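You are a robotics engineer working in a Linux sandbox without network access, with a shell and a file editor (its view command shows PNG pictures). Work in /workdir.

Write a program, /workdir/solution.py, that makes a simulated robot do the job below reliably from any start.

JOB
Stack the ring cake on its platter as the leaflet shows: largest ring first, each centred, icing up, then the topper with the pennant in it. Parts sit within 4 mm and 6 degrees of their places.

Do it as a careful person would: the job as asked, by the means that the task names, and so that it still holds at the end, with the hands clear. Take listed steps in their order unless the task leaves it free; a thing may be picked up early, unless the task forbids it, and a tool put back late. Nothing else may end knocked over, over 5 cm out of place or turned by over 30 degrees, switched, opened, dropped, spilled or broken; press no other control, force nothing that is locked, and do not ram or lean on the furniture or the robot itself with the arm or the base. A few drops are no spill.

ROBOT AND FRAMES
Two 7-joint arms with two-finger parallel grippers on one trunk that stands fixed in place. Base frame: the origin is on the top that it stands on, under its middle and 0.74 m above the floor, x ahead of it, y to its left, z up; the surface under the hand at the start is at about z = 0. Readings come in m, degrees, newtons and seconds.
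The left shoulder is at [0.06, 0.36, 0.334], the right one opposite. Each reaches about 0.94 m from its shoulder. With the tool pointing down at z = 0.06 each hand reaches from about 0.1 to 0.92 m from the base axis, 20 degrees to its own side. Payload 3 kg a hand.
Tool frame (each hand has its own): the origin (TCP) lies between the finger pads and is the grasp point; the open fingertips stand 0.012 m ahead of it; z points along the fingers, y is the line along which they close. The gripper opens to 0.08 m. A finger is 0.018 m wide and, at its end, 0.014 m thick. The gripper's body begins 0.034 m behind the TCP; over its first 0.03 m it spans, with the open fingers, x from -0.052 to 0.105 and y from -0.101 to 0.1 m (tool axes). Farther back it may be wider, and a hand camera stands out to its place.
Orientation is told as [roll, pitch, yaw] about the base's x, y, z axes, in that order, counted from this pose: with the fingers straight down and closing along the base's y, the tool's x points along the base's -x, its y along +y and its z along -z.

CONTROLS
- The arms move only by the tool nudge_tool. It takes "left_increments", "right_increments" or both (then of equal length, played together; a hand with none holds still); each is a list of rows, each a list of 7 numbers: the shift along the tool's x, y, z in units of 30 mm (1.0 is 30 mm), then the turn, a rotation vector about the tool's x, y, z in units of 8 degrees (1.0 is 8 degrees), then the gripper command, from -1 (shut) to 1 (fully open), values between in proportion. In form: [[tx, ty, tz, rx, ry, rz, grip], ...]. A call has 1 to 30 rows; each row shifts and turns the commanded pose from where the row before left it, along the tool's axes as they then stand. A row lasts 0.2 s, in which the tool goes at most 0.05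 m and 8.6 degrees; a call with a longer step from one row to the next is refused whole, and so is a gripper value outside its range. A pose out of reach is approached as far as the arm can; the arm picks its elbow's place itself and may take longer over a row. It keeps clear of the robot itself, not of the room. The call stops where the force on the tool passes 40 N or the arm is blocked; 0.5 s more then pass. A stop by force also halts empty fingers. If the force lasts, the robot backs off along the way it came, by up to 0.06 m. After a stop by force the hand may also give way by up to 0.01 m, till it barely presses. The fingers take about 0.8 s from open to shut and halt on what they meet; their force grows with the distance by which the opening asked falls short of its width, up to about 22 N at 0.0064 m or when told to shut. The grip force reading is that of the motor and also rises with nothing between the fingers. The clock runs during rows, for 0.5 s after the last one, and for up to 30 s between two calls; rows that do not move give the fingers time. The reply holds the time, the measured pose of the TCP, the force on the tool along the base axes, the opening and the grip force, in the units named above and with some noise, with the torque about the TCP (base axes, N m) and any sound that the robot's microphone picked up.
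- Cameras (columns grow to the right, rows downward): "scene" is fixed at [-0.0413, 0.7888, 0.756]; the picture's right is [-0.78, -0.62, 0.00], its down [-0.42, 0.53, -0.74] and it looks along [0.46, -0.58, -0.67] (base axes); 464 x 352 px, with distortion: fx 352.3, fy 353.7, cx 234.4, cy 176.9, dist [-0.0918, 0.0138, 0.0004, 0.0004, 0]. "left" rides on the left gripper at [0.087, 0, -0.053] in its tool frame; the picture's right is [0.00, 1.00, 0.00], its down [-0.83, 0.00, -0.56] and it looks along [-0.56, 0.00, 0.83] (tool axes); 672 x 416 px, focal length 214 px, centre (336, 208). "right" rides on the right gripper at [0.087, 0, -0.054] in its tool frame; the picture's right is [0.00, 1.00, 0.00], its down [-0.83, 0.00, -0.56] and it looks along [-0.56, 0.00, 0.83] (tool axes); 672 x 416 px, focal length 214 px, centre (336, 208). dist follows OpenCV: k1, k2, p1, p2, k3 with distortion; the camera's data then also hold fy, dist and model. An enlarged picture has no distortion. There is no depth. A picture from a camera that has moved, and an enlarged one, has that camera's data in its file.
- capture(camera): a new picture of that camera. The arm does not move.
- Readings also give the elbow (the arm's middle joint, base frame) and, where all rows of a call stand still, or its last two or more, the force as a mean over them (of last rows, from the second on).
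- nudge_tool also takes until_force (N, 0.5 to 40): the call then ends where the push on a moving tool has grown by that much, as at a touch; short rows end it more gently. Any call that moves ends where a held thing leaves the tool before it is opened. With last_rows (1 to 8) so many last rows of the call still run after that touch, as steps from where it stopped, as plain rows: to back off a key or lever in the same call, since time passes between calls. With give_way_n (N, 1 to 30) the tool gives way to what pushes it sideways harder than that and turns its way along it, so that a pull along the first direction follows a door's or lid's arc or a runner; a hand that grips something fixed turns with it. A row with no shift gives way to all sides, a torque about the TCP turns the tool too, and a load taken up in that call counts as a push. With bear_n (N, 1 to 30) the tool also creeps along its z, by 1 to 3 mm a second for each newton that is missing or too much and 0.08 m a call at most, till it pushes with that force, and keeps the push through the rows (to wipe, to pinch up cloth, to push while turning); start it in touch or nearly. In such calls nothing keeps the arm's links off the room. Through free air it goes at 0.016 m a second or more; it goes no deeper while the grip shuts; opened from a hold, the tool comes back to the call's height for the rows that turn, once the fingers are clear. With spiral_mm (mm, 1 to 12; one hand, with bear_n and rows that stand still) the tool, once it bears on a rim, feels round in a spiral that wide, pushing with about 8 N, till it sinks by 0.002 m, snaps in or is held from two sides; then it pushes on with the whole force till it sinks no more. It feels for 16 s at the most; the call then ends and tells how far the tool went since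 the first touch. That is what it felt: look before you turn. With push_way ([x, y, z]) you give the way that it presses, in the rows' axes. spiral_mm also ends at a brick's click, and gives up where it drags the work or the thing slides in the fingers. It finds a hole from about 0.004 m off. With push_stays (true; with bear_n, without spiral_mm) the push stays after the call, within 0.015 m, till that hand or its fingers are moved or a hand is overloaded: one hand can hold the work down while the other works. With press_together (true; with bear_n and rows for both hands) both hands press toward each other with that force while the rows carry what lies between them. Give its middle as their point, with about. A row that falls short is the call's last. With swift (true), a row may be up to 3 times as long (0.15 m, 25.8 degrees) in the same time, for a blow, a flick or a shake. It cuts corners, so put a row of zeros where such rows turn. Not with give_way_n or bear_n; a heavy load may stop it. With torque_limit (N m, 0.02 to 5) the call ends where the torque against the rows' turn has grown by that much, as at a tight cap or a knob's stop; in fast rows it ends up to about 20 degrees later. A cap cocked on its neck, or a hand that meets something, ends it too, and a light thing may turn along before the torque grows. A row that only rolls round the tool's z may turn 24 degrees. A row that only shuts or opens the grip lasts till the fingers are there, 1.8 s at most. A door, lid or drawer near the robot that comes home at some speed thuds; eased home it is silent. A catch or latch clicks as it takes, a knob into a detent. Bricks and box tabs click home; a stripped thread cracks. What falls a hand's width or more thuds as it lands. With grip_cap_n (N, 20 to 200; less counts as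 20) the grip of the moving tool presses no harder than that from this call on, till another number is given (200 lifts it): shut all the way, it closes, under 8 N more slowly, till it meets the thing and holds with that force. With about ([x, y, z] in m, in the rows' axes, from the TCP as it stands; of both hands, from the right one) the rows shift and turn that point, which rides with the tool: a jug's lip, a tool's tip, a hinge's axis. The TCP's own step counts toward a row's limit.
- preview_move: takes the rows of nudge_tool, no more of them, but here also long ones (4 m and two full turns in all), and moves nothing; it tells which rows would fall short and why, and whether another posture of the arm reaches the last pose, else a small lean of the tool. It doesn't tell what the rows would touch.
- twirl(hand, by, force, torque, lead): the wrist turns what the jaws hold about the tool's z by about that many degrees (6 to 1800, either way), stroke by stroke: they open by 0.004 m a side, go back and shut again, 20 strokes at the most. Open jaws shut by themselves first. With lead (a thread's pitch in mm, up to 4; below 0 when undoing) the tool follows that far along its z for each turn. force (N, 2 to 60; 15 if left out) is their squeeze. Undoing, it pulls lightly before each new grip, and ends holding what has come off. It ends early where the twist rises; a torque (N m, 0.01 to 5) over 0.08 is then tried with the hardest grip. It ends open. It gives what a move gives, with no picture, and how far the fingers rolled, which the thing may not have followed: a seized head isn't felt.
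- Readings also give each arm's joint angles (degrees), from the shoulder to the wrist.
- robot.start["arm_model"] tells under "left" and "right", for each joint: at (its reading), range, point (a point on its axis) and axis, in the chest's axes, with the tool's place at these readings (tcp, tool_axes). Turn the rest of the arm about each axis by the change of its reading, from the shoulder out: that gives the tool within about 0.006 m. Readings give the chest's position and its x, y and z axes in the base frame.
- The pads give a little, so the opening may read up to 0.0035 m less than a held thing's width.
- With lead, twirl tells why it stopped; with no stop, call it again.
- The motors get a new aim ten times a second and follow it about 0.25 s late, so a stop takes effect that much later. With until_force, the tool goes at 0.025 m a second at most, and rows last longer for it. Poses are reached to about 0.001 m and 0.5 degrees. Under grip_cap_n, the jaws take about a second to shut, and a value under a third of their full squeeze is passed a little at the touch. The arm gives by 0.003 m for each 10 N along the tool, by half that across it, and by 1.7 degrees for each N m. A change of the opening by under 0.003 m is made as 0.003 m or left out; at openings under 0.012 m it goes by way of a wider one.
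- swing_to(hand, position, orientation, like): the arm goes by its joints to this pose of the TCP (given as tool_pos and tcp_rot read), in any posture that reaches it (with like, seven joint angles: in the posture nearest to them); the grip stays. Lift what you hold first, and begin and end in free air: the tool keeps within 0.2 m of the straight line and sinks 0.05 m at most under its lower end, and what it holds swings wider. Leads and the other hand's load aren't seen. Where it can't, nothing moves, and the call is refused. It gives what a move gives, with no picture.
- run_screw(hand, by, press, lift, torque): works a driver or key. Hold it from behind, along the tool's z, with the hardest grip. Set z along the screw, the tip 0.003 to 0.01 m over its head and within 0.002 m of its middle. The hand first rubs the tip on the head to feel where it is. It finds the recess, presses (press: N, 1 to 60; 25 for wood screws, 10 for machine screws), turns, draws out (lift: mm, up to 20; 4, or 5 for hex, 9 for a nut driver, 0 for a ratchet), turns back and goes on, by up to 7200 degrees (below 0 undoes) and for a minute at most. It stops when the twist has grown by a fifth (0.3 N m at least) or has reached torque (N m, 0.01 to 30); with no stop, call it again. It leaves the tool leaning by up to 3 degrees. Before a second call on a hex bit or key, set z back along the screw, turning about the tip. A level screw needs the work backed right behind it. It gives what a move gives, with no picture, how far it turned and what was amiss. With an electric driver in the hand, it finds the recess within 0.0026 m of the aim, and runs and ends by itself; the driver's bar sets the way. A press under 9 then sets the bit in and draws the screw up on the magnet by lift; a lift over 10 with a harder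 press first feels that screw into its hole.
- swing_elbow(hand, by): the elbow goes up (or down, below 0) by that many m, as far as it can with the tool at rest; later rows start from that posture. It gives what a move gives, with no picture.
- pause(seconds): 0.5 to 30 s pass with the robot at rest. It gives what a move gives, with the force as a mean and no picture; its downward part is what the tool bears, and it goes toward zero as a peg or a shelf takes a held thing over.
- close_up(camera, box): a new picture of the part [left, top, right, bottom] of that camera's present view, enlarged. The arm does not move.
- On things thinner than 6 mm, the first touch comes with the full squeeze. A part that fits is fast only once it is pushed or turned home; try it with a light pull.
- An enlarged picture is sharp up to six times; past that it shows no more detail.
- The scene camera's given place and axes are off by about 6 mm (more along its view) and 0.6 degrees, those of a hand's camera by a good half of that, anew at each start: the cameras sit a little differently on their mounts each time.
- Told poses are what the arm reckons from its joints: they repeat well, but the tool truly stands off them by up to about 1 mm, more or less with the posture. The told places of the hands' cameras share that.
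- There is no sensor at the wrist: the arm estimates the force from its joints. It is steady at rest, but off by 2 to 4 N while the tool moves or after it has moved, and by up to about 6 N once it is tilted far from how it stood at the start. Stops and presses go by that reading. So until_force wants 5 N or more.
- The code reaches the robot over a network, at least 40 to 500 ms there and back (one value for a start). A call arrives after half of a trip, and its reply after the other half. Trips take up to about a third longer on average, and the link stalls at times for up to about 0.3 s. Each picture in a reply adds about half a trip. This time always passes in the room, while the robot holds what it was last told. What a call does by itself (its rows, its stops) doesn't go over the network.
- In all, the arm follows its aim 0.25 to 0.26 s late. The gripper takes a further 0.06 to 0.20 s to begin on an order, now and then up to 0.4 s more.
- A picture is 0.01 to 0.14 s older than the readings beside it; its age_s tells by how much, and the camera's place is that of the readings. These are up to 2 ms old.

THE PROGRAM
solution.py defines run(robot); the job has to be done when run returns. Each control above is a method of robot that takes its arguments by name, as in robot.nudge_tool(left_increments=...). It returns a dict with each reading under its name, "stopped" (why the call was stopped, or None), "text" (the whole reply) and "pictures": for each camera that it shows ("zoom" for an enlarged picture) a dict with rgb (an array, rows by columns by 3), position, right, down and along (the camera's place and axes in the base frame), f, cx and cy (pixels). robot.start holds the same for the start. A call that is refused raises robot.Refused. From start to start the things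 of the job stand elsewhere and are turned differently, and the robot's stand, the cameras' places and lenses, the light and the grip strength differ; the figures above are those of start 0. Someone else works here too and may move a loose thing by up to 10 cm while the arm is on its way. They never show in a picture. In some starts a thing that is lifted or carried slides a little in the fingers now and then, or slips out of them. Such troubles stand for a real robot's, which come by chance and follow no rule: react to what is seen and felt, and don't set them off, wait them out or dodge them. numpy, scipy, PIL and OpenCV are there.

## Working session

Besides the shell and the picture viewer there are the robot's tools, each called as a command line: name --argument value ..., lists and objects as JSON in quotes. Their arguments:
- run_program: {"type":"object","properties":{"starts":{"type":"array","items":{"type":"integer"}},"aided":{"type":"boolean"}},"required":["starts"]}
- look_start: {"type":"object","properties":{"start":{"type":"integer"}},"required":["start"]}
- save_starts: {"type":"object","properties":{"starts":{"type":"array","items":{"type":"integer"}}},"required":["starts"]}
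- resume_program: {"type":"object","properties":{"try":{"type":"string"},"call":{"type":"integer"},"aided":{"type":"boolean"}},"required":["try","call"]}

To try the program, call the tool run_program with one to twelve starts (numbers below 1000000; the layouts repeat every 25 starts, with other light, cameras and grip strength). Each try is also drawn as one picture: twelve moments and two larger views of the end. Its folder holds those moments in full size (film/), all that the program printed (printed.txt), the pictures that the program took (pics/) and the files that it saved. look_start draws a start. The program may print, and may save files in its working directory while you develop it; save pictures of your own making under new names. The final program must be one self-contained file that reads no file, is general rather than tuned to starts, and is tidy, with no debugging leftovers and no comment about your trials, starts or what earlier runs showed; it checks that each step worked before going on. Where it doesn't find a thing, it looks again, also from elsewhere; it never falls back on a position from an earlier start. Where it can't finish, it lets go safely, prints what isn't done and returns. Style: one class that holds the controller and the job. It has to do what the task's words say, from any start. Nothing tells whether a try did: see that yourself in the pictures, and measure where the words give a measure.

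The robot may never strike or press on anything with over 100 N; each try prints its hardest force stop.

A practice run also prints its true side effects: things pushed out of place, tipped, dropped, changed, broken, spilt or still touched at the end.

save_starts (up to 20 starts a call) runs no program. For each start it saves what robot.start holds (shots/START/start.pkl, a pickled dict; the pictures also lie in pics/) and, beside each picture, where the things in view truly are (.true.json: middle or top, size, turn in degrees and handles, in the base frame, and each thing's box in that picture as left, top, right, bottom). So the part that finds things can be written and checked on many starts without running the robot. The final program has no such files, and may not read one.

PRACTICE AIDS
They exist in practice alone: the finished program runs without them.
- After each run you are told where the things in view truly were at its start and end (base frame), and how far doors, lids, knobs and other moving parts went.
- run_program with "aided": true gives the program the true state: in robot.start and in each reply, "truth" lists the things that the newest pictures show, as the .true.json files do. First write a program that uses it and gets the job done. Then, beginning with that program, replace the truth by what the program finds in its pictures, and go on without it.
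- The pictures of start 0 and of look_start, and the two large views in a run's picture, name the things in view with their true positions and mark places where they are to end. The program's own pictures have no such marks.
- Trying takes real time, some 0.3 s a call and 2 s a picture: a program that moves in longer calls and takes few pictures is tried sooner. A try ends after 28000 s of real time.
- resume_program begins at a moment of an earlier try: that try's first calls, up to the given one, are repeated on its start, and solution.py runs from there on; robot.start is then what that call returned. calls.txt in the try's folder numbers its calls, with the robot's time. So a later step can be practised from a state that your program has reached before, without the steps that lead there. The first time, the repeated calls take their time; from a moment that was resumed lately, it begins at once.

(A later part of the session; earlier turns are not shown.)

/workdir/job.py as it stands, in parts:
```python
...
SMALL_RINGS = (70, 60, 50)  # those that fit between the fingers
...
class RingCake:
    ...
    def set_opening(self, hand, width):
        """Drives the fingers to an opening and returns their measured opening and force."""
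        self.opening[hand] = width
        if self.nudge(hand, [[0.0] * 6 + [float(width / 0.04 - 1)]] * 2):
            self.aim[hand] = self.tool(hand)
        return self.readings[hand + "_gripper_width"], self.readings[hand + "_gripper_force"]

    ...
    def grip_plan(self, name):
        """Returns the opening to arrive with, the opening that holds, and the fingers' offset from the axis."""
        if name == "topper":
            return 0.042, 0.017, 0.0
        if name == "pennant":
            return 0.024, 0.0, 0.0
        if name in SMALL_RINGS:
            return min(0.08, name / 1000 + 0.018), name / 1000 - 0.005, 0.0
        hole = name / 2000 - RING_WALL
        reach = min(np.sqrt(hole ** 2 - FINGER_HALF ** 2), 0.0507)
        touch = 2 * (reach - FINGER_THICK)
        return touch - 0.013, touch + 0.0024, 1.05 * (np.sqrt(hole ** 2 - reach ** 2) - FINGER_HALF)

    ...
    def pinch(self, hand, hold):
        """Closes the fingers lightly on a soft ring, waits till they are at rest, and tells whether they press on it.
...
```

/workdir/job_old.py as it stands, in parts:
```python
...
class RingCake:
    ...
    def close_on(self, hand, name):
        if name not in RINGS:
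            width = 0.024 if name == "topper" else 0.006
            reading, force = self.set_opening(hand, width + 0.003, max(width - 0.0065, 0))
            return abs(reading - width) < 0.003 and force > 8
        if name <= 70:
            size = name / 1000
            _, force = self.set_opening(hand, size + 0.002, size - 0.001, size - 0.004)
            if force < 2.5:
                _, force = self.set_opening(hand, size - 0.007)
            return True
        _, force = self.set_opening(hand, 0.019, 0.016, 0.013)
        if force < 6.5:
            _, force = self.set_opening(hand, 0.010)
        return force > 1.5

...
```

```bash
cd /workdir; sed -n 880,1345p job.py
```

```text
        if name in RINGS:
            back = TIP_AHEAD + (FINGER_HALF * np.sin(lean) - 0.0065) / np.cos(lean)
            return frame(0.008 * UP - back * rotation[:, 2] + self.grip_plan(name)[2] * facing(yaw)[:, 0], rotation)
        if abs(pitch) < 45:
            return frame((0.02 if name == "topper" else 0.071) * UP, rotation)
        height, back = (0.02, 0.006) if name == "topper" else (0.044, 0.01 + FINGER_HALF * np.cos(lean))
        return frame(height * UP - back * rotation[:, 2], rotation)

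    def wide_enough(self, name, grip):
        """The opening with which to arrive for a grip; one that lies askew to the part needs more."""
        slant = abs(grip[2, 1])
        if name == "pennant":
            return (0.024 + 0.014 * slant) / np.sqrt(1.001 - slant ** 2)
        return 0.056 if name == "topper" and slant > 0.1 else self.grip_plan(name)[0]

    def grip_choices(self, hand, name, pose, pitch):
        """The ways to hold a thing in a pose with level jaws: score, roll of the wrist, yaw and pose of the hand."""
        boxes = self.hand_boxes(self.grip_plan(name)[0])
        below = ("platter", *self.stack) if self.off_centre(pose) < OVER_CAKE and pitch >= 0 else ()
        balls = self.obstacles(name, *below)
        balls = balls[np.linalg.norm(balls[:, :2] - pose[:2, 3], axis=1) < 0.25]
        choices = []
        for yaw in range(0, 360, 10):
            grasp = pose @ self.grasp(name, yaw, pitch)
            ease = min(self.ease(hand, grasp), self.ease(hand, raised(grasp, 0.05)))
            if ease > 0 and abs(grasp[2, 1]) < 0.1 and (upright(pose) or (grasp[2, 2] < -0.85 and grasp[2, 0] > -0.2)):
                room = min(self.clearance(raised(grasp, z), boxes, balls) for z in (0, 0.03, 0.07))
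                if room > 0.001:
                    choices.append((ease + 2 * min(room / 0.012, 1), self.posture(hand, grasp)[2], yaw, grasp))
        return choices

    def plan(self, name):
        """Chooses how to bring a part to its seat: the hand, its grip on the part, and its pose at the end.

        A part that sits far astray on the cake, or on a bad bed, goes back to the board to bare the one beneath.
        """
        best, best_score, pose = None, -np.inf, self.things[name]
        astray = name in self.stack and name != "pennant" and (self.undermined or self.off_centre(pose) > 0.006)
        target = self.home[name] if astray else self.seat(name)
        pitches = (-85, -75) if not upright(pose) else (0,) if name == "pennant" else (0, 10, 18, 24, 32, 40)
        for hand, pitch in product(HANDS, pitches):
            picks, drops = (self.grip_choices(hand, name, place, pitch) for place in (pose, target))
            effort = abs(pose[1, 3] - self.shoulder[hand][1]) + upright(pose) * pitch / 25
            roll = self.posture(hand, self.aim[hand])[2]
            for (pick_score, pick_roll, yaw, _), (drop_score, drop_roll, drop_yaw, release) in product(picks, drops):
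                twist = 0 if sideways(release) else abs(drop_roll - pick_roll)
                if twist > 150 or (name in RINGS[1:] and (drop_yaw - yaw) % 30):
                    continue
                if name == "pennant" and yaw % 180 != 90 * upright(pose):
                    continue
                score = pick_score + drop_score - twist / 150 - abs(pick_roll - roll) / 500 - effort
                score += 0.5 * (name not in RINGS and drop_yaw == yaw)
                if score > best_score:
                    best, best_score = (hand, self.grasp(name, yaw, pitch), release), score
        return best

    def plan_detour(self, name):
        """Chooses how to bring a fallen part to the open middle of the board, turned handily for the next grip.

        A part that is pinched askew swings square to the jaws, and needs room for that. A topper that stands
        on its head is set down at a slant, so that it comes to lie.
        """
        best, best_score, pose, balls = None, -np.inf, self.things[name], self.obstacles(name)
        heading, inverted = np.degrees(np.arctan2(pose[1, 2], pose[0, 2])), pose[2, 2] < -0.8
        if name == "topper":
            heights, back, period, pitches = (0.0105,), 0.003, 90, (0, -12) if inverted else (0, -12, 12, 25)
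        else:
            heights, back, period, pitches = (0.042, 0.028, 0.012), 0.01, 180, (0, -6, 6, -15, 15, -24, 24)
        for hand, yaw, pitch, height in product(HANDS, range(0, 360, 10), pitches, heights):
            rotation = facing(heading + yaw, pitch)
            point = place_points(pose, height * UP) - (back + FINGER_HALF * abs(rotation[2, 0])) * rotation[:, 2]
            grasp = frame(point, rotation)
            grip = np.linalg.inv(pose) @ grasp
            ease = min(self.ease(hand, grasp), self.ease(hand, raised(grasp, 0.05)))
            askew = 0 if inverted else (yaw / period + 0.5) % 1 - 0.5
            if ease <= 0 or self.wide_enough(name, grip) > 0.08 or (name == "pennant" and abs(askew * pitch) > 3):
                continue
            boxes = self.hand_boxes(self.wide_enough(name, grip))
            room = min(self.clearance(raised(grasp, z), boxes, balls) for z in (0, 0.03, 0.07))
            squared = frame(point, turn(np.radians(askew * period) * UP)) @ frame(-point) @ pose
            loaded = self.hand_boxes(0, (name, np.linalg.inv(grasp) @ squared))
            room = min(room, self.clearance(grasp, loaded, balls) + 0.002)
            for aside in range(-80, 81, 40) if room > 0.001 else ():
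                turned = facing(85 + aside + yaw, 44 if inverted else pitch)
                release = frame([*self.board.mean(0) + [0, -0.15], point[2]], turned)
                score = ease + self.ease(hand, release) + 3 * min(room / 0.008, 1) - 4 * abs(askew)
                score += 20 * height - abs(pitch) / 30 - abs(aside) / 100
                if self.ease(hand, release) > 0 and score > best_score:
                    best, best_score = (hand, grip, release), score
        return best

    def openness(self, own, others):
        """Rates the room round a part that fills the balls `own`, and that which an open hand finds over it."""
        spot, boxes = own[:, :2].mean(0), self.hand_boxes(0.04)
        poses = [frame([*spot, 0.02], facing(yaw)) for yaw in range(0, 360, 30)]
        reached = np.mean([max(self.ease(hand, pose) for hand in HANDS) > 0 for pose in poses])
        room = np.mean([min(self.clearance(pose, boxes, others) / 0.005, 1) for pose in poses])
        gaps = np.linalg.norm(own[:, None, :3] - others[:, :3], axis=2) - own[:, 3:] - others[:, 3]
        return reached + room + gaps.min(initial=0.03) / 0.03

    def plan_sweep(self, name):
        """Chooses a hand and a level stroke of its shut fingertips that pushes a part into the open.

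        Fingers that lean with their tips ahead tend to ride up on the part, and are the last choice.
        """
        best, best_score, pose = None, -np.inf, self.things[name]
        middle = place_points(pose, (0.042 if name == "pennant" else 0.01) * UP)
        boxes, own, others = self.hand_boxes(0), self.balls(name, pose), self.obstacles(name)
        others = others[np.linalg.norm(others[:, :2] - middle[:2], axis=1) < 0.25]
        fingers, offsets = [part[4:] for part in boxes], sorted(np.arange(-0.04, 0.041, 0.004), key=abs)
        for heading in range(0, 360, 10):
            way, aside = facing(heading).T[:2]
            gains = {length: self.openness(own + [*length * way, 0], others) for length in np.arange(0.02, 0.09, 0.015)}
            for yaw, pitch, roll in product(range(0, 360, 90), (0, -16, 16), (0, -16, 16)):
                rotation = facing(heading + yaw, pitch) @ turn(np.radians([roll, 0, 0]))
                tip = np.r_[middle[:2], BOARD_HEIGHT + np.abs(rotation[2, :2]) @ [FINGER_HALF, FINGER_THICK]]
                for offset in offsets:
                    start = frame(tip - 0.09 * way + offset * aside - TIP_AHEAD * rotation[:, 2], rotation)
                    for _ in range(3):
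                        gap = self.clearance(start, fingers, own)
                        start = frame((gap - 0.004) * way) @ start
                    if gap < 0.006 and all(self.clearance(raised(start, z), boxes, balls) > 0.002
                                           for z in (0, 0.03, 0.07) for balls in (others, own)):
                        break
                else:
                    continue
                ease, hand = max((self.ease(hand, start), hand) for hand in HANDS)
                touch = frame(0.004 * way) @ start
                pushed = self.hand_boxes(0, (name, np.linalg.inv(touch) @ pose))
                leaning = min(0, self.clearance(touch, pushed, others))
                for length, gain in gains.items():
                    end = frame(length * way) @ start
                    if min(ease, self.ease(hand, end), self.clearance(end, pushed, others) - leaning + 0.002,
                           self.clearance(end, boxes, others) - 0.002) <= 0:
                        break
                    score = gain + ease / 5 + 5 * length - 20 * abs(offset) - (abs(pitch) + abs(roll)) / 80
                    score -= 4 * max(0, way @ rotation[:, 2]) + 0.6 * way @ pose[:3, 2] * (name == "pennant")
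                    if score > best_score:
                        best, best_score = (hand, start, length * way), score
        return best

    # ------------------------------------------------------------------ handling

    def pinch(self, hand, hold):
        """Closes the fingers lightly on a soft ring, waits till they are at rest, and tells whether they press on it.

        Fingers that stand off the opening asked correct it with a jerk, so the opening that they reach is asked next.
        """
        asked, calm = hold, 0
        for _ in range(10):
            width, force = self.set_opening(hand, asked)
            pressing = abs(width - hold) < 0.0022 and force > 0.6 and not self.readings["stopped"]
            calm = calm + 1 if pressing and abs(width - asked) < 0.0007 else 0
            if calm == 2:
                break
            if pressing:
                asked = width
        return pressing

    def take_hold(self, hand, name):
        """Closes the fingers on a thing, or spreads them in a large ring, and tells whether they met it."""
        hold = self.grip_plan(name)[1]
        if name not in RINGS:
            return self.set_opening(hand, hold)[0] > hold + 0.0024
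        if name in SMALL_RINGS:
            return self.pinch(hand, hold)
        for asked in (hold, min(hold + 0.0031, 0.08)):
            if asked - self.set_opening(hand, asked)[0] > 0.001:
                return True
        return False

    def let_go(self, hand, name):
        """Frees the fingers and draws the hand back."""
        if self.held[hand]:
            self.things[name] = self.tool(hand) @ self.held[hand][1]
        self.held[hand] = None
        free, width = self.grip_plan(name)[0], self.readings[hand + "_gripper_width"]
        self.set_opening(hand, free if name in RINGS else max(free, min(width + 0.015, 0.06)))
        way = -self.aim[hand][:3, 2] if sideways(self.aim[hand]) else UP
        self.move(hand, [frame(0.04 * way) @ self.aim[hand]], step=0.015)

    def lower(self, hand, path, step=0.002):
        """Lowers the hand gently. Returns by how much it fell short, as when it touched something."""
        self.move(hand, path, step=step, until_force=5)
        return self.aim[hand][2, 3] - path[-1][2, 3]

    def see_held(self, hand):
        """Returns the pose of the held ring or topper in the tool's frame, or None if it is not seen there."""
        name, held = self.held[hand]
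        pose = self.tool(hand) @ held
        view = self.look(hand, place_points(pose, 0.015 * UP), 2.5) if name == "topper" else self.look(hand)
        squeeze = np.eye(4)
        if name in SMALL_RINGS:
            squeeze[:3, :3] += (view.opening * 1000 / name - 1) * np.outer(held[1, :3], held[1, :3])
        slides = np.arange(0, 0.012 if name in RINGS else SLIDE + 0.001, 0.0055)
        fits = [self.fit([view], {name: (raised(pose, -slide) @ squeeze, (0.002, min(slide, 0.003), 0.03))}, 0.005)
                for slide in slides]
        shares = np.array([fit[1][name] for fit in fits])
        best = np.argmax(shares + 0.08 * (slides == 0))
        seen = np.linalg.inv(view.tool) @ fits[best][0][name] @ np.linalg.inv(squeeze)
        slide = np.linalg.norm((seen - held)[:3, 3])
        if shares[best] < 0.4 or slide > slides[-1] + 0.003:
            return None
        if name in RINGS and slide < 0.002:
            seen[:3, 3] = held[:3, 3]
        return seen if shares[best] > 0.75 or (shares[best] > 0.6 and slide > 0.003) else held

    def check_hold(self, hand):
        """Tells whether the hand still has its load, by touch and by sight, and notes how it lies in the fingers."""
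        name, held = self.held[hand]
        felt = self.feels_hold(hand)
        seen = self.see_held(hand) if name != "pennant" else None
        if felt or (seen is not None and seen is not held):
            self.held[hand] = (name, held if seen is None else seen)
            return True
        self.upset = True
        self.let_go(hand, name)
        return False

    def pick(self, hand, name, grip):
        """Takes a thing, after two more looks at it on the way down. Fails if it has moved or isn't held well."""
        self.opening[hand] = self.wide_enough(name, grip)
        guide = "platter" if name in self.stack else name
        for height in (0.075, 0.03):
            before = self.things[name]
            above = raised(before @ grip, height)
            if not (self.travel(hand, above) if height > 0.05 else self.move(hand, [above])):
                return False
            small = guide in ("topper", "pennant")
            view = self.look(hand, place_points(before, 0.035 * UP), 2) if small else self.look(hand)
            if not self.see(view, guide) or np.linalg.norm((self.things[name] - before)[:3, 3]) > 0.006:
                return False
        grasp = self.things[name] @ grip
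        self.move(hand, [raised(grasp, 0.024)], settle=0)
        if name == "pennant" and not upright(self.things[name]):  # both fingertips have to reach the board
            level = turn([np.arctan(-grasp[2, 1] / grasp[2, 2]), 0, 0])
            grasp = grasp @ frame(TIP_AHEAD * UP, level) @ frame(-TIP_AHEAD * UP)
            short = self.lower(hand, [raised(grasp, 0.004), raised(grasp, -0.004)], 0.0015) - 0.006
            self.move(hand, [raised(self.aim[hand], -0.0007)])
        else:
            short = self.lower(hand, [grasp], 0.003)
        if short > 0.002 or not self.take_hold(hand, name):
            self.let_go(hand, name)
            return False
        held = np.linalg.inv(self.tool(hand)) @ self.things[name]
        held[1, 3] = 0  # the fingers centre what they hold
        self.held[hand] = (name, held)
        if name in self.stack:
            self.stack.remove(name)
        self.move(hand, [raised(grasp, 0.03)], step=0.012)
        if self.check_hold(hand) and upright(self.things[name]):
            if np.linalg.norm((self.held[hand][1] - held)[:3, 3]) > 0.004:  # it has slid
                self.set_down(hand, self.things[name] @ np.linalg.inv(self.held[hand][1]))
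        return self.held[hand] is not None

    def set_down(self, hand, release):
        """Sets the load down on what lies below the given pose of the hand."""
        name = self.held[hand][0]
        above = raised(release, 0.03)
        if self.swing(hand, above) if sideways(self.aim[hand]) else self.cross(hand, above):
            self.lower(hand, [raised(release, 0.001)])
        self.let_go(hand, name)

    def sweep(self, hand, start, stroke):
        """Feels for the board with shut fingers and strokes gently along it, just clear of it."""
        self.opening[hand], self.upset = 0, True
        if self.travel(hand, raised(start, 0.07)) and self.lower(hand, [raised(start, 0.004)], 0.004) < 0.002:
            self.lower(hand, [raised(start, -0.003)], 0.001)
            self.move(hand, [raised(self.aim[hand], 0.0015)])
            self.move(hand, [frame(stroke) @ self.aim[hand]], step=0.004, until_force=7)
        self.move(hand, [raised(self.aim[hand], 0.05)])

    def over_seat(self, hand, rotation, gap):
        """The pose of the hand in which what it holds stands upright, that far above its seat."""
        name, held = self.held[hand]
        rotation = turn(np.cross(rotation @ held[:3, 2], UP)) @ rotation
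        return frame(self.seat(name)[:3, 3] + gap * UP - rotation @ held[:3, 3], rotation)

    def carry(self, hand, rotation):
        """Brings the load over its seat, and looks from there whether the platter is still where it was."""
        name = self.held[hand][0]
        gap = {"topper": PEG_LENGTH + SLIDE, "pennant": SOCKET_DEPTH + SLIDE}.get(name, 0) + 0.014
        for _ in range(4):
            goal, before = self.over_seat(hand, rotation, gap), self.things["platter"]
            route = self.swing if sideways(goal) else self.cross
            if not route(hand, goal) or (name == "topper" and not self.check_hold(hand)):
                return False
            if not sideways(goal) and not self.see(self.look(hand), "platter"):
                self.move(hand, [raised(goal, 0.08)])
                if not self.spot("platter", [self.look(hand)]):
                    return False
            elif np.linalg.norm(self.things["platter"] - before) < 0.004:
                return self.feels_hold(hand)
        return False

    def put(self, hand, rotation):
        """Lowers a ring or the topper onto its seat and lets go once it is down."""
        name = self.held[hand][0]
        gaps = (PEG_LENGTH + 0.006, 0.0012) if name == "topper" else (0.008, 0.0023 if name > 80 else 0.0033)
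        path = [frame(SIGHT_BIAS * rotation[:, 0] * [1, 1, 0]) @ self.over_seat(hand, rotation, gap) for gap in gaps]
        if self.lower(hand, path, 0.003) > 0.002:
            self.move(hand, [raised(path[0], 0.008)])
            return False
        self.let_go(hand, name)
        return True

    def sight_pennant(self, hand, guesses):
        """Measures the pennant against the topper with the cameras of both hands."""
        point = self.things["topper"][:3, 3] + 0.06 * UP
        views = [self.look(hand, point + 0.015 * UP, 1.3 if sideways(self.aim[hand]) else 2),
                 self.look(OTHER[hand], point, 3.5)]
        topper = self.fit(views, {"topper": (self.things["topper"], (0.003, 0.002, 0.02))}, 0.005)[0]["topper"]
        base = {"topper": (topper, (0.002, 0.002, 0.02))}
        fits = [self.fit(views, {**base, "pennant": (guess, (0.002, 0.002, 0.04))}, 0.002) for guess in guesses]
        poses, share, _ = max(fits, key=lambda fit: fit[1]["pennant"])
        if min(share.values()) < 0.5:
            return None
        self.things["topper"] = poses["topper"]
        return self.follow_flag(views, poses["pennant"])

    def insert(self, hand, rotation):
        """Guides the pennant's foot into the topper while the other hand's camera watches from the side."""
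        watcher, turned = OTHER[hand], facing(135 * SIDE[hand], -37)
        eye = self.things["topper"][:3, 3] + 0.04 * UP - 0.26 * turned @ [-0.56, 0, 0.83]
        self.working.add(watcher)
        if not self.cross(watcher, frame(eye - turned @ CAMERA, turned)):
            return False
        aside = np.cross(rotation[:, 1], UP)
        offsets = [y * aside - z * UP for y in (0, -0.003, 0.003) for z in np.arange(-0.003, SLIDE, 0.003)]
        for attempt in range(6):
            expected = self.tool(hand) @ self.held[hand][1]
            pose = self.sight_pennant(hand, [frame(offset) @ expected for offset in offsets])
            if pose is None or not self.feels_hold(hand):
                return False
            self.held[hand] = ("pennant", np.linalg.inv(self.tool(hand)) @ pose)
            miss = pose[:3, 3] - place_points(self.things["topper"], TOPPER_HEIGHT * UP)
            if miss[2] < 0.005 and np.hypot(*miss[:2]) < 0.0006 + 0.0002 * attempt:
                break
            squared = frame(self.aim[hand][:3, 3], self.held[hand][1][:3, :3].T)  # the flag points to the right
            if pose[0, 0] > 0.7 and not sideways(squared) and self.ease(hand, squared) > 0:
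                rotation = squared[:3, :3]
            lag = (self.aim[hand] - self.tool(hand))[:3, 3] * [1, 1, 0] * (miss[2] < 0.005)
            path = [frame(lag) @ self.over_seat(hand, rotation, SOCKET_DEPTH + gap) for gap in (0.01, 0.003)]
            self.move(hand, path, step=0.003)
            offsets = [-z * UP for z in np.arange(0, 0.01, 0.003)]
        else:
            return False
        if self.lower(hand, [raised(self.aim[hand], 0.002 - SOCKET_DEPTH - miss[2])]) > 0.008:
            self.move(hand, [self.over_seat(hand, rotation, SOCKET_DEPTH + 0.02)], step=0.01)
            return False
        self.let_go(hand, "pennant")
        return True

    # ------------------------------------------------------------------ the job

    def see_seated(self, name):
        """Looks for a part on top of the cake, and notes its pose if it is there."""
        seat = self.seat(name)
        if name == "pennant":
            leans = np.vstack([[0, 0, 0], circle(0.05, 0, 6)])  # the stick has play in the socket
            guesses = [frame(seat[:3, 3], turn(lean) @ self.things[name][:3, :3]) for lean in leans]
            pose = self.sight_pennant(self.hand, guesses) if len(self.working) == 2 else None
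            self.things[name] = guesses[0] if pose is None else pose
            return pose is not None
        self.things[name], self.undermined = seat, False
        view = self.look_down(self.hand, seat[:3, 3], max(0.3, seat[2, 3] + 0.2))
        shifts = np.vstack([[0, 0, 0], circle(0.015, 0, 8), circle(0.03, 0, 12)])
        if not view or not (self.see(view, "platter") or self.spot("platter", [view])):
            return False
        if not self.see(view, name, shifts if name in RINGS else shifts[:1]):
            return False
        if name in RINGS and self.off_centre(self.things[name]) < 0.006:
            view, pose = self.enlarge(view, name)
            sunk = pose[2, 3] < seat[2, 3] - RING_HEIGHT / 2
            self.things[name] = frame([*pose[:2, 3], seat[2, 3] - sunk * RING_HEIGHT], seat[:3, :3])
            self.undermined = sunk or not self.hole_is_clear(view, name, pose)
            self.icing_up = self.shows_icing(view, name, pose)
        return True

    def check(self, name):
        """Finds a part anew, on the cake if it was last over it, and tells whether it sits in its place."""
        if self.off_centre(self.things[name]) < OVER_CAKE:
            if name not in self.stack:
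                self.stack.append(name)
            if self.see_seated(name):
                pose, beneath = self.things[name], self.things[("platter", *PARTS)[PARTS.index(name)]]
                level = pose[2, 2] > np.cos(np.radians(5)) and abs((pose - self.seat(name))[2, 3]) < 0.003
                centred = name == "pennant" or self.off_centre(pose) < 0.003
                return level and centred and np.hypot(*(pose - beneath)[:2, 3]) < 0.0033 and not self.undermined
            self.stack.remove(name)
        if not self.find(name):
            del self.things[name]
        return False

    def install(self, name, hand, grip, release):
        """Takes a part and brings it to its seat or to a spot on the board; what can't be placed is put back."""
        if not self.pick(hand, name, grip):
            return
        if self.off_centre(release @ np.linalg.inv(grip)) > OVER_CAKE:
            self.upset = True
            self.set_down(hand, release)
            return
        for _ in range(3):
            deliver = self.insert if name == "pennant" else self.put
            if (self.carry(hand, release[:3, :3]) and deliver(hand, release[:3, :3])) or not self.held[hand]:
                return
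            if not self.feels_hold(hand) and not self.check_hold(hand):
                return
            if OTHER[hand] in self.working:
                self.park(OTHER[hand])
        self.set_down(hand, self.things[name] @ grip)
        self.find("platter")
        self.upset = True

    def attempt(self, name):
        """Does the next thing that brings a part nearer to its seat."""
        if name in RINGS[1:] and name not in self.stack:
            self.find_turn(name)
        pose = self.things[name]
        plan = self.plan(name) or (not upright(pose) and name not in RINGS and self.plan_detour(name))
        if plan:
            self.install(name, *plan)
        elif name not in self.stack and (name in RINGS or not upright(pose)):
            plan = self.plan_sweep(name)
            if plan:
                self.sweep(*plan)

    def build(self):
        """Installs the parts in their order, and steps back if the one beneath has been upset."""
        attempts = dict.fromkeys(PARTS, 0)
        while self.done < len(PARTS):
            name = PARTS[self.done]
            attempts[name] += 1
            if attempts[name] > 10 or not (name in self.things or self.find(name)):
                return
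            self.upset = False
            self.attempt(name)
            if self.check(name):
                if not self.icing_up:
                    print(f"The ring of {name} mm lies icing down, and the hands cannot turn it over.")
                    return
                self.done += 1
            elif self.upset and self.done and name not in self.stack and not self.check(PARTS[self.done - 1]):
                self.done -= 1

    def run(self):
        """Does the job, leaves the hands empty and clear, and tells what is not done."""
        try:
            if self.survey():
                self.build()
        except self.robot.Refused as refusal:
            print(f"The robot refused a call: {refusal}")
        for hand, load in self.held.items():
            if load:
                self.set_down(hand, self.things[load[0]] @ np.linalg.inv(load[1]))
        for hand in sorted(self.working):
            self.park(hand)
        self.travel("left", frame(self.shoulder["left"] + [0.42, 0.15, 0.02], facing(0)))  # leaves the cake in view
        left = [f"ring of {name} mm" if name in RINGS else name for name in PARTS[self.done:]]
        if not left and self.off_centre(self.things["topper"]) > 0.004:
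            left = ["the top of the cake, which has shifted"]
        print("Not in place: " + ", ".join(left) if left else "The cake is stacked, with topper and pennant.")


def run(robot):
    RingCake(robot).run()
```

```bash
cd /workdir; diff dev6.py job.py | head -150; cat oval.py | head -60; ls runs | tail -8
```

```text
1,46c1,1345
< import sys; sys.path.insert(0,'/workdir')
< from job import *
< from dev5 import oval
< def run(robot,plan):
<     out=open('out.txt','w',buffering=1); j=RingCake(robot); assert j.survey()
<     rng=np.random.default_rng(int(np.asarray(robot.start['pictures']['scene']['rgb']).sum()))
<     for size,variants in plan:
<         hand='right' if j.things[size][1,3]<.1 else 'left'; s=[]
<         def rd(): s.append('%.1f/%.1f%s'%(j.readings[hand+'_gripper_width']*1000-size,j.readings[hand+'_gripper_force'],'!' if j.readings['stopped'] else ''))
<         def pinch(depths):
<             d=size/1000
<             for depth in depths:
<                 j.set_opening(hand,d+.0005); rd(); asked,calm=d-depth/1000,0; hold=asked
<                 for _ in range(5):
<                     width,force=j.set_opening(hand,asked); rd()
<                     pressing=abs(width-hold)<.0022 and force>.6 and not j.readings['stopped']
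<                     calm=calm+1 if pressing and abs(width-asked)<.0008 else 0
<                     if calm==2: return True
<                     if pressing: asked=min(width,d-.0022)
<                 s.append('//')
<             return False
<         def measure():
<             v=j.look_down(hand,j.things[size][:3,3],.205)
<             if not j.see(v,size): j.find(size); v=j.look_down(hand,j.things[size][:3,3],.205); j.see(v,size)
<             v,p=j.enlarge(v,size); return '%.1f(%.2f)'%oval(j,v,j.things[size],size)
<         ch=None
<         for name,depths,n in variants:
<             for k in range(n):
<                 s.clear(); j.opening[hand]=j.grip_plan(size)[0]
<                 roll=j.posture(hand,j.aim[hand])[2]; first=ch is None
<                 ch=sorted(j.grip_choices(hand,size,j.things[size],0),key=lambda c:-c[0]+abs(c[1]-roll)/150+rng.random()*.4)
<                 if not ch: print('nochoice',file=out); break
<                 grip=j.grasp(size,ch[0][2],0)
<                 ok=j.travel(hand,raised(ch[0][3],.05)) if first else j.move(hand,[raised(ch[0][3],.05)],settle=2)
<                 if not ok or not j.see(j.look(hand),size): print('unseen',size,file=out); j.find(size); ch=None; continue
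<                 g=j.things[size]@grip; j.move(hand,[raised(g,.012)],settle=0)
<                 if j.lower(hand,[g],.003)>.002: print('short',file=out); j.move(hand,[raised(g,.04)]); continue
<                 ok=pinch(depths); s.append('|' if ok else 'GAVEUP')
<                 if ok:
<                     back=-.03*unit((g[:3,3]-j.shoulder[hand])*[1,1,0])
<                     for path,step in (([raised(g,.03)],.012),([frame(back+.06*UP)@g,frame(2*back+.1*UP)@g,frame(back+.06*UP)@g,raised(g,.02)],.04)):
<                         j.move(hand,path,step=step); rd()
<                     j.lower(hand,[raised(g,.003)],.003); rd()
<                 j.set_opening(hand,j.grip_plan(size)[0]); j.move(hand,[raised(g,.04)],settle=0)
<                 print(size,name,ch[0][2],*s,file=out)
<         print(size,'OVAL',measure(),file=out)
---
> """Stacks a ring cake on its platter and crowns it with the topper and the pennant.
> 
> Things are found in the hands' cameras by their colours and measured by their outlines. Large rings are carried on
> fingers spread in the hole, small ones in a light pinch. Each part is checked in its place before the next is taken.
> Lengths are in m; a ring is named by its diameter in mm. A part's frame lies on its axis, where it bears on its seat.
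> """
> from itertools import product
> from types import SimpleNamespace
> 
> import cv2
> import numpy as np
> from scipy.spatial.transform import Rotation
> 
> UP = np.array([0.0, 0.0, 1.0])
> FINGERS_DOWN = np.diag([-1.0, 1.0, -1.0])
> HANDS = ("right", "left")
> SIDE = {"right": -1, "left": 1}
> OTHER = {"right": "left", "left": "right"}
> CAMERA = np.array([0.087, 0.0, -0.053])  # in the tool's frame
> HEEL = np.array([0.0, 0.0, -0.207])  # the point of the tool's axis that is nearest to the wrist
> WRIST_OFFSET = 0.088
> TIP_AHEAD = 0.012
> FINGER_HALF = 0.009
> FINGER_THICK = 0.01345
> SWING_HEIGHT = 0.32
> SLIDE = 0.022  # so far the topper or the pennant may slide down in the fingers and still be held
> SIGHT_BIAS = 0.0004  # seen at a slant, the seat seems this much farther from the camera than it is
> 
> BOARD_HEIGHT = 0.005
> RINGS = tuple(range(150, 40, -10))
> PARTS = (*RINGS, "topper", "pennant")
> SMALL_RINGS = (70, 60, 50)  # those that fit between the fingers
> OVER_CAKE = 0.06  # a part nearer than this to the platter's axis is on or over the cake
> RING_HEIGHT = 0.013
> RING_WALL = 0.0168
> PLATTER_HEIGHT = 0.020
> TOPPER_HEIGHT = 0.031
> PEG_LENGTH = 0.010
> SOCKET_DEPTH = 0.026
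> TOPPER_RADIUS = 0.0119
> FLANGE_RADIUS = 0.016
> STICK_RADIUS = 0.003
> KNOB = np.array([0.0, 0.0, 0.082])
> FLAG_TIP = np.array([0.0, -0.041, 0.0645])
> 
> # Colour contrasts, as weights on the logarithms of red, green and blue.
> WARM = np.array([1.0, 0.0, -1.0])
> RED = np.array([1.0, -1.0, 0.0])
> BLUE = np.array([0.0, 1.0, -1.0])
> LIGHT = np.full(3, 1 / 3)
> ANY = np.zeros(3)
> BOARD_COLOUR = np.array([0.0, 0.20, 0.26])
> 
> 
> def frame(position, rotation=None):
>     """A pose as a 4 x 4 matrix."""
>     pose = np.eye(4)
>     pose[:3, 3] = position
>     if rotation is not None:
>         pose[:3, :3] = rotation
>     return pose
> 
> 
> def turn(vector):
>     """The rotation matrix of a rotation vector."""
>     return Rotation.from_rotvec(vector).as_matrix()
> 
> 
> def facing(yaw, pitch=0.0):
>     """A hand's rotation for a yaw and a pitch in degrees; a positive pitch raises its camera."""
>     return Rotation.from_euler("yz", [pitch, yaw], degrees=True).as_matrix() @ FINGERS_DOWN
> 
> 
> def raised(pose, height):
>     """A pose moved straight up."""
>     return frame(height * UP) @ pose
> 
> 
> def upright(pose):
>     """Tells whether a thing stands, rather than lies."""
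>     return pose[2, 2] > 0.8
> 
> 
> def sideways(pose):
>     """Tells whether a hand's fingers point to the side, rather than down."""
>     return pose[2, 2] > -0.7
> 
> 
> def between(before, after):
>     """The shift and the rotation vector that lead from one pose to another, in the axes of the first."""
>     change = np.linalg.inv(before) @ after
>     return change[:3, 3], Rotation.from_matrix(change[:3, :3]).as_rotvec()
> 
> 
> def waypoints(path, step):
>     """Fills a path with poses that are one row's shift and turn apart at the most."""
>     poses = path[:1]
>     for before, after in zip(path, path[1:]):
>         shift, spin = between(before, after)
>         count = int(np.ceil(max(np.linalg.norm(shift) / step, np.degrees(np.linalg.norm(spin)) / 8.3) - 1e-6))
>         poses += [before @ frame(part * shift, turn(part * spin)) for part in np.linspace(0, 1, count + 1)[1:]]
>     return poses
import sys,glob,json,cv2,numpy as np
def oval(f,z,size):
    im=cv2.imread(f).astype('f4'); j=json.load(open(f[:-3]+'json'))
    g=cv2.GaussianBlur(np.log(im[...,2]+8),(0,0),1.0); h,w=g.shape
    R=np.array([j['right'],j['down'],j['along']]); p=np.array(j['position'])
    ray=R.T@[(w/2-j['cx'])/j['f'],(h/2-j['cy'])/j['f'],1]; c=p+ray*(z-p[2])/ray[2]
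    r0=size/2000-.0168
    for it in range(4):
        a=np.linspace(0,2*np.pi,180,endpoint=False); r=np.arange(r0-.004,r0+.004,.00004)
        X=c+np.stack([np.outer(np.cos(a),r),np.outer(np.sin(a),r),np.zeros((180,len(r)))],-1)
        Q=(X-p)@R.T
        P=cv2.remap(g,(j['cx']+j['f']*Q[...,0]/Q[...,2]).astype('f4'),(j['cy']+j['f']*Q[...,1]/Q[...,2]).astype('f4'),cv2.INTER_LINEAR)
        D=P[:,8:]-P[:,:-8]; rr=r[4:-4][D.argmax(1)]*1000
        A=np.c_[np.ones(180),np.cos(a),np.sin(a),np.cos(2*a),np.sin(2*a)]; wt=np.ones(180)
        for _ in range(10):
            x=np.linalg.lstsq(A*wt[:,None],rr*wt,rcond=None)[0]; e=rr-A@x; wt=1/np.sqrt(1+(e/.08)**2)
        c[:2]+=x[1:3]/1000
    return x[0],2*np.hypot(x[3],x[4])/x[0]*100,np.median(abs(e))
if __name__=='__main__':
  for d in sorted(sum([glob.glob('runs/%s_start*'%r) for r in sys.argv[1:]],[])):
    out=[]
    for f in sorted(glob.glob(d+'/pics/*zoom.png')):
        j=json.load(open(f[:-3]+'json')); p=j['position']
        if j['along'][2]<-.95 and .322<p[2]<.362 and abs(p[0]-.3)<.01 and min(abs(p[1]-.2),abs(p[1]-.25))<.01:
            k=int(round((p[2]-.329)/.013)); size=70-10*k
            r,o,e=oval(f,.136+.013*k,size); out.append('%d: r%.1f %.1f%%(%.2f)'%(size,r,o,e))
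    print(d[5:],' | '.join(out))
082_start262
082_start263
082_start266
082_start267
082_start268
082_start272
082_start275
082_start278
```

```bash
cd /workdir; for s in 248 266 268 263; do echo == $s; cat runs/082_start$s/out.txt 2>/dev/null || ls runs/082_start$s; done; cat solution.py | head -3; cat pinchcalls.py; cat seqdiff.py
```

```text
== 248
50 N 320 -0.1/0.1 -2.7/1.1! -2.7/1.2 -2.7/1.3 | -2.7/1.2 -2.7/0.8 -2.7/1.2
50 N 40 0.2/0.2 -3.9/1.6! -3.9/1.2 -3.9/1.1 -3.9/1.9 | -3.9/1.4 -3.9/0.9 -3.9/1.2
50 N 40 0.2/0.1 -2.4/2.0 -2.4/1.6 | -2.4/0.9 -2.4/1.0 -2.4/1.2
50 N 40 0.5/0.0 -3.9/1.3! -3.9/1.4 -3.9/1.4 -3.9/1.6 | -3.9/1.1 -3.9/1.4 -3.9/1.3
50 N 40 0.2/0.1 -2.4/1.2 -2.4/1.5 | -2.7/0.9 -2.7/0.7 -2.2/2.4
50 N 40 1.0/0.1 -2.4/2.7 -2.4/2.7 | -1.9/4.2 -1.9/4.7 -1.9/4.5
50 OVAL 0.2(0.02)
60 N 30 0.0/0.0 -2.6/1.3! -2.6/1.4 -2.6/1.0 | -2.6/0.5 -2.6/1.1 -2.6/1.1
60 N 50 0.3/0.1 -2.6/1.2 -2.3/0.6 -2.3/1.1 -2.3/1.1 | -2.6/0.7 -2.3/1.5 -2.6/0.5
60 N 60 0.6/0.0 -2.9/1.1! -2.9/0.1 -2.6/0.8 -2.6/1.1 | -2.6/1.2 -2.6/1.1 -2.6/1.3
60 P 70 0.3/0.1 -3.2/1.1! -3.2/1.4 -3.5/1.2 | -3.2/1.6 -3.5/1.3 -3.2/1.9
60 P 60 0.6/0.0 -2.9/1.3 -2.9/0.9 | -2.9/1.5 -3.2/1.5 -3.2/1.1
60 P 80 0.9/0.1 -4.0/1.9! -4.0/2.4 -4.0/2.0 | -4.0/2.0 -4.0/1.6 -4.0/2.1
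60 OVAL 0.2(0.02)
70 N 40 -0.1/0.1 -2.7/1.0 -2.4/1.6! -2.7/1.9 -2.7/1.5 | -2.4/1.8 -3.0/0.1 -3.0/0.0!
70 N 340 -0.1/0.0 -2.7/0.6 -2.7/0.9 -2.7/0.5 -2.7/1.0 -2.7/0.8 | -2.7/1.2 -2.7/0.6 -2.7/1.7
70 N 310 -0.1/0.0 -2.7/1.2 -2.7/0.6 -2.7/1.1 -2.7/0.3 -2.7/0.8 // 0.2/0.0 -3.6/0.8 -3.6/1.0 | -3.6/0.6 -3.6/1.9 -3.6/0.6
70 P 310 -0.1/0.1 -3.6/1.2! -3.9/0.7 -3.6/0.7 | -3.6/0.9 -3.9/0.1 -3.9/0.8
70 P 310 -0.1/0.0 -3.9/1.9! -3.9/1.3 -3.6/1.1 | -3.6/0.8 -3.9/1.0 -3.9/0.7
70 P 320 -0.1/0.1 -3.6/1.2 -3.6/1.2! -3.6/1.1 -3.6/2.0 | -3.6/0.6 -3.6/0.5 -3.6/0.6
70 OVAL 0.1(0.01)
== 266
50 N 310 0.0/0.1 -2.4/1.9 -2.4/1.3 | -2.4/1.4 -2.4/1.7 -2.4/1.5
50 N 310 0.7/0.1 -3.8/1.4! -3.8/1.3 -3.8/1.6 -3.4/1.5 | -3.4/1.9 -3.4/1.9 -3.4/1.8!
short
50 N 320 0.7/0.1 -3.8/1.4! -3.8/1.6 -3.8/1.5 -3.8/1.4! -3.8/1.5 // 0.3/0.0 -5.1/2.6! -5.1/2.0 -5.1/1.6 -5.1/2.3 | -5.5/1.6 -5.1/2.2 -5.1/1.7
50 N 320 0.7/0.1 -5.1/3.3! -7.5/13.9 -8.5/10.8 -2.1/0.8 -1.7/0.9 | -1.7/1.6 -1.7/1.2 -1.7/1.7
50 N 310 0.3/0.0 -3.4/1.0! -3.4/1.2 -3.4/1.2 | -3.4/1.1 -3.4/1.2 -3.4/1.6
50 OVAL 0.0(0.03)
60 N 320 -0.2/0.1 -2.2/2.2 -2.2/2.3 | -2.5/1.2 -2.5/1.7 -2.9/0.1!
60 N 320 0.2/0.1 -2.5/1.3 -2.5/1.2 | -2.2/2.0 -2.2/2.7 -2.2/2.2
nochoice
nochoice
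60 OVAL 0.1(0.02)
unseen 70
70 N 310 1.1/0.0 -2.3/1.4 -2.3/1.8 | -2.3/0.8 -2.3/2.1 -2.3/1.5
70 N 300 0.7/0.1 -3.7/1.2 -3.7/1.3 -3.7/1.8 | -3.7/1.9 -3.7/1.6 -3.7/1.0
70 P 290 0.0/0.1 -5.4/1.8! -5.4/2.1 -5.4/0.9 -5.4/1.4 | -5.4/1.8 -5.4/1.2 -5.4/0.8
70 P 280 0.7/0.1 -5.1/1.3! -5.1/1.2 -5.1/1.9 -5.1/1.6 | -5.1/1.7 -5.1/2.0 -4.7/1.8
70 P 300 1.1/0.0 -3.7/1.1! -3.7/1.3 -3.7/0.9 | -3.7/0.9 -3.4/2.5 -3.7/1.1
70 OVAL 0.1(0.02)
== 268
50 N 320 0.0/0.0 -2.6/1.3! -2.6/2.2 -2.4/2.9! -2.6/1.1 -2.6/1.8 | -2.6/1.4 -2.6/2.0 -2.6/1.5
50 N 320 0.4/0.1 -3.8/2.6! -3.8/2.5 -3.8/1.3 -4.0/1.7 | -4.0/2.1 -4.0/1.9 -4.0/2.0
50 N 320 0.0/0.0 -4.0/2.0 -3.8/3.2 -4.0/1.3 | -4.0/1.6 -4.2/2.0 -4.0/1.3
50 N 320 1.0/0.1 -2.6/1.9 -2.6/2.2 | -2.6/1.4 -2.8/1.9 -2.8/1.1
50 N 40 0.2/0.0 -3.8/0.6! -3.8/1.6 -3.8/1.3 -3.8/0.8 | -3.8/1.0 -3.8/0.7 -3.8/1.0
50 N 30 0.2/0.0 -3.8/1.5! -3.8/0.9 -3.8/1.1 -3.8/1.3 | -3.8/2.0 -3.8/1.2 -3.8/1.2
50 OVAL 0.3(0.02)
60 N 20 0.0/0.2 -2.6/1.5 -2.6/1.8 | -2.4/2.5 -2.6/1.5 -2.8/0.5!
unseen 60
unseen 60
unseen 60
unseen 60
unseen 60
60 OVAL 8.5(0.05)
70 N 330 0.2/0.2 -4.0/0.9! -4.0/1.2 -3.8/1.8 -4.0/0.9 | -4.0/1.1 -4.0/0.8 -4.0/1.1
70 N 320 0.0/0.1 -2.8/1.2! -2.8/0.4 -2.8/1.7 -2.8/0.9 | -2.8/1.0 -2.6/2.1 -2.6/1.4
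70 N 340 0.0/0.1 -2.8/1.9! -2.8/1.2 -2.8/1.1 | -2.8/1.5 -2.8/1.1 -2.8/1.4
70 P 320 0.0/0.1 -3.8/1.1! -3.6/1.7 -3.8/2.0 | -3.4/2.0 -3.6/1.6 -3.6/1.1
70 P 320 0.0/0.0 -5.0/0.6! -4.8/1.6 -4.8/2.2 -4.8/0.8 | -4.8/2.4 -4.8/1.9 -4.8/1.2
70 P 320 0.0/0.0 -3.6/1.9 -3.8/1.9! -3.6/1.9 -3.6/1.4 | -3.6/1.8 -3.6/1.6 -3.6/2.1
70 OVAL 0.1(0.03)
== 263
50 N 40 0.1/0.0 -2.2/1.6 -2.2/2.0 | -2.2/1.7 -2.2/1.9 -2.2/1.3!
50 N 40 0.8/0.0 -2.2/2.6 -2.2/2.2 | -2.2/2.3 -2.3/2.0 -2.3/1.7
50 N 40 0.8/0.0 -8.1/7.8! -2.9/0.1 -1.6/2.8 -2.0/2.0 -2.0/1.3 | -1.6/1.7 -2.0/1.8 -2.0/1.8
50 N 40 0.1/0.1 -2.0/1.6 -2.0/1.9 | -2.2/1.5 -2.2/2.0 -2.2/1.4
50 N 40 1.0/0.1 -2.2/2.4 -2.2/2.2 | -2.2/1.9 -2.2/1.9 -2.2/2.0
50 N 40 0.8/0.1 -2.3/1.5 -2.3/1.6 | -2.3/1.7 -2.3/1.3 -2.3/1.7!
50 OVAL 0.2(0.02)
60 N 10 0.1/0.0 -1.9/2.7 -2.2/2.1 -2.2/2.4 | -2.2/1.7 -2.2/1.9 -2.2/1.9
60 N 10 0.8/0.0 -2.2/1.7 -2.7/0.6 -2.8/0.3 -2.8/0.9 -2.8/0.5 // 0.2/0.0 -9.8/7.1! -3.4/1.1 -3.4/1.3 | -3.6/0.8 -3.6/1.1 -3.6/1.3
60 N 10 0.5/0.0 -2.9/1.0! -2.9/1.6 -2.9/1.4 | -3.1/1.5 -3.1/1.6 -3.1/0.9
60 P 0 1.0/0.0 -3.1/1.1 -2.7/1.3 | -2.4/3.2 -2.2/3.5 -2.2/3.1
60 P 0 0.8/0.0 -9.4/6.7! -2.5/1.5 -2.2/2.1 -2.2/2.7 | -2.2/2.5 -2.2/2.4 -2.2/2.2
60 P 10 0.8/0.0 -4.0/1.2! -4.0/1.5 -4.0/1.1 | -4.0/0.7 -4.0/1.0 -4.0/0.8
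60 OVAL 0.2(0.03)
70 N 330 -0.1/0.0 -4.7/2.2! -4.1/16.2 -7.2/12.7! -3.8/1.4 -4.0/1.8 | -4.0/1.5 -4.0/0.8 -4.0/1.2
70 N 340 -0.1/0.1 -2.1/1.7 -2.1/2.2 | -2.1/1.0 -2.1/2.0 -2.1/1.8
70 N 340 0.9/0.0 -2.5/0.9 -2.3/1.7 | -2.1/2.6 -2.3/1.8 -2.3/1.3
70 P 330 0.7/0.1 -9.4/7.4! -9.0/8.8 -3.3/1.3 -3.4/1.1 | -3.4/1.1 -3.4/1.1 -3.4/1.3
70 P 330 0.6/0.2 -9.4/8.1! -2.9/2.9 -3.3/1.5 -3.4/1.1 | -3.4/0.9 -3.4/1.4 -3.4/1.0
70 P 340 0.6/0.1 -9.8/7.6! -3.2/1.9 -3.2/1.7 | -3.2/2.0 -3.2/2.0 -3.2/1.7
70 OVAL 0.0(0.03)
"""Stacks a ring cake on its platter and crowns it with the topper and the pennant.

Things are found in the hands' cameras by their colours and measured by their outlines. Large rings are carried on
import sys,glob,json,numpy as np
for d in sorted(sum([glob.glob('runs/%s_start*'%r) for r in sys.argv[1:]],[])):
    C=[l.split() for l in open(d+'/calls.txt')]
    t=np.array([float(c[1]) for c in C]); m=[c[3] for c in C]
    lat=np.median([t[i]-t[i-1] for i in range(1,len(C)) if m[i]=='capture'])
    out=[]
    for i in range(len(C)-8):
        if m[i:i+3]==['capture','nudge_tool','capture'] and all(x=='nudge_tool' for x in m[i+3:i+7]):
            j=i+3
            while j<len(C) and m[j]=='nudge_tool': j+=1
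            out.append('%d(%d)'%(i+5,j-i-3))
    print(d[5:],'lat %.2f'%lat,' '.join(out))
import sys,glob,json,difflib,numpy as np
def seq(d):
    out=[]
    for f in sorted(glob.glob(d+'/pics/*.json')):
        n=f.split('/')[-1][:-5]
        if n.startswith('000') or 'true' in n: continue
        j=json.load(open(f)); out.append((n,np.round(j['position'],3).tolist()))
    return out
ref=seq('runs/077_start270')
for s in sys.argv[1:]:
    q=seq('runs/077_start'+s)
    key=lambda e:e[0].split('_')[1]+'%d'%round(e[1][2]/0.03)
    print('==',s,len(q))
    for tag,i1,i2,j1,j2 in difflib.SequenceMatcher(None,[key(e) for e in ref],[key(e) for e in q],autojunk=False).get_opcodes():
        if tag!='equal' and (j2-j1)!=(i2-i1): print('  ',tag,i2-i1,q[j1:j2])
```

```bash
cd /workdir; python3 - <<'E'
s=open('job_v11.py').read()
def rep(a,b):
    global s
    assert s.count(a)==1,a
    s=s.replace(a,b)
rep('SMALL_RINGS = (70, 60, 50)  # those that fit between the fingers\n',
    'SMALL_RINGS = {70: 0.005, 60: 0.0038, 50: 0.0027}  # those that fit between the fingers, and how far they are squeezed\n')
rep('name / 1000 + 0.018), name / 1000 - 0.005, 0.0','name / 1000 + 0.018), name / 1000 - SMALL_RINGS[name], 0.0')
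a=s.index('    def pinch(self'); b=s.index('    def take_hold')
s=s[:a]+'''    def pinch(self, hand, size, hold):
        """Closes the fingers lightly on a soft ring, waits till they are at rest, and tells whether they press on it.

        They start just outside the ring, so that they meet it slowly. Fingers that stand off the opening asked
        correct it with a jerk, so the opening that they reach is asked next.
        """
        self.set_opening(hand, size + 0.0005)
        asked, calm = hold, 0
        for _ in range(5):
            width, force = self.set_opening(hand, asked)
            pressing = abs(width - hold) < 0.0022 and force > 0.6 and not self.readings["stopped"]
            calm = calm + 1 if pressing and abs(width - asked) < 0.0008 else 0
            if calm == 2:
                return True
            if pressing:
                asked = min(width, size - 0.0022)
        return False

'''+s[b:]
rep('''            return self.pinch(hand, hold)
''','''            size = name / 1000
            return any(self.pinch(hand, size, max(hold - more, size - 0.005)) for more in (0, 0.0011, 0.0023))
''')
open('job.py','w').write(s)
E
cp job.py job_v12.py; cp job.py solution.py; diff job_v11.py job.py; awk 'length>120' job.py; python3 -m pyflakes job.py 2>&1 | head; python3 -c "import solution"
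```

```text
32c32
< SMALL_RINGS = (70, 60, 50)  # those that fit between the fingers
---
> SMALL_RINGS = {70: 0.005, 60: 0.0038, 50: 0.0027}  # those that fit between the fingers, and how far they are squeezed
871c871
<             return min(0.08, name / 1000 + 0.018), name / 1000 - 0.005, 0.0
---
>             return min(0.08, name / 1000 + 0.018), name / 1000 - SMALL_RINGS[name], 0.0
1023c1023
<     def pinch(self, hand, hold):
---
>     def pinch(self, hand, size, hold):
1026c1026,1027
<         Fingers that stand off the opening asked correct it with a jerk, so the opening that they reach is asked next.
---
>         They start just outside the ring, so that they meet it slowly. Fingers that stand off the opening asked
>         correct it with a jerk, so the opening that they reach is asked next.
1027a1029
>         self.set_opening(hand, size + 0.0005)
1029c1031
<         for _ in range(10):
---
>         for _ in range(5):
1032c1034
<             calm = calm + 1 if pressing and abs(width - asked) < 0.0007 else 0
---
>             calm = calm + 1 if pressing and abs(width - asked) < 0.0008 else 0
1034c1036
<                 break
---
>                 return True
1036,1037c1038,1039
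<                 asked = width
<         return pressing
---
>                 asked = min(width, size - 0.0022)
>         return False
1045c1047,1048
<             return self.pinch(hand, hold)
---
>             size = name / 1000
>             return any(self.pinch(hand, size, max(hold - more, size - 0.005)) for more in (0, 0.0011, 0.0023))
python3.13: No module named pyflakes
```

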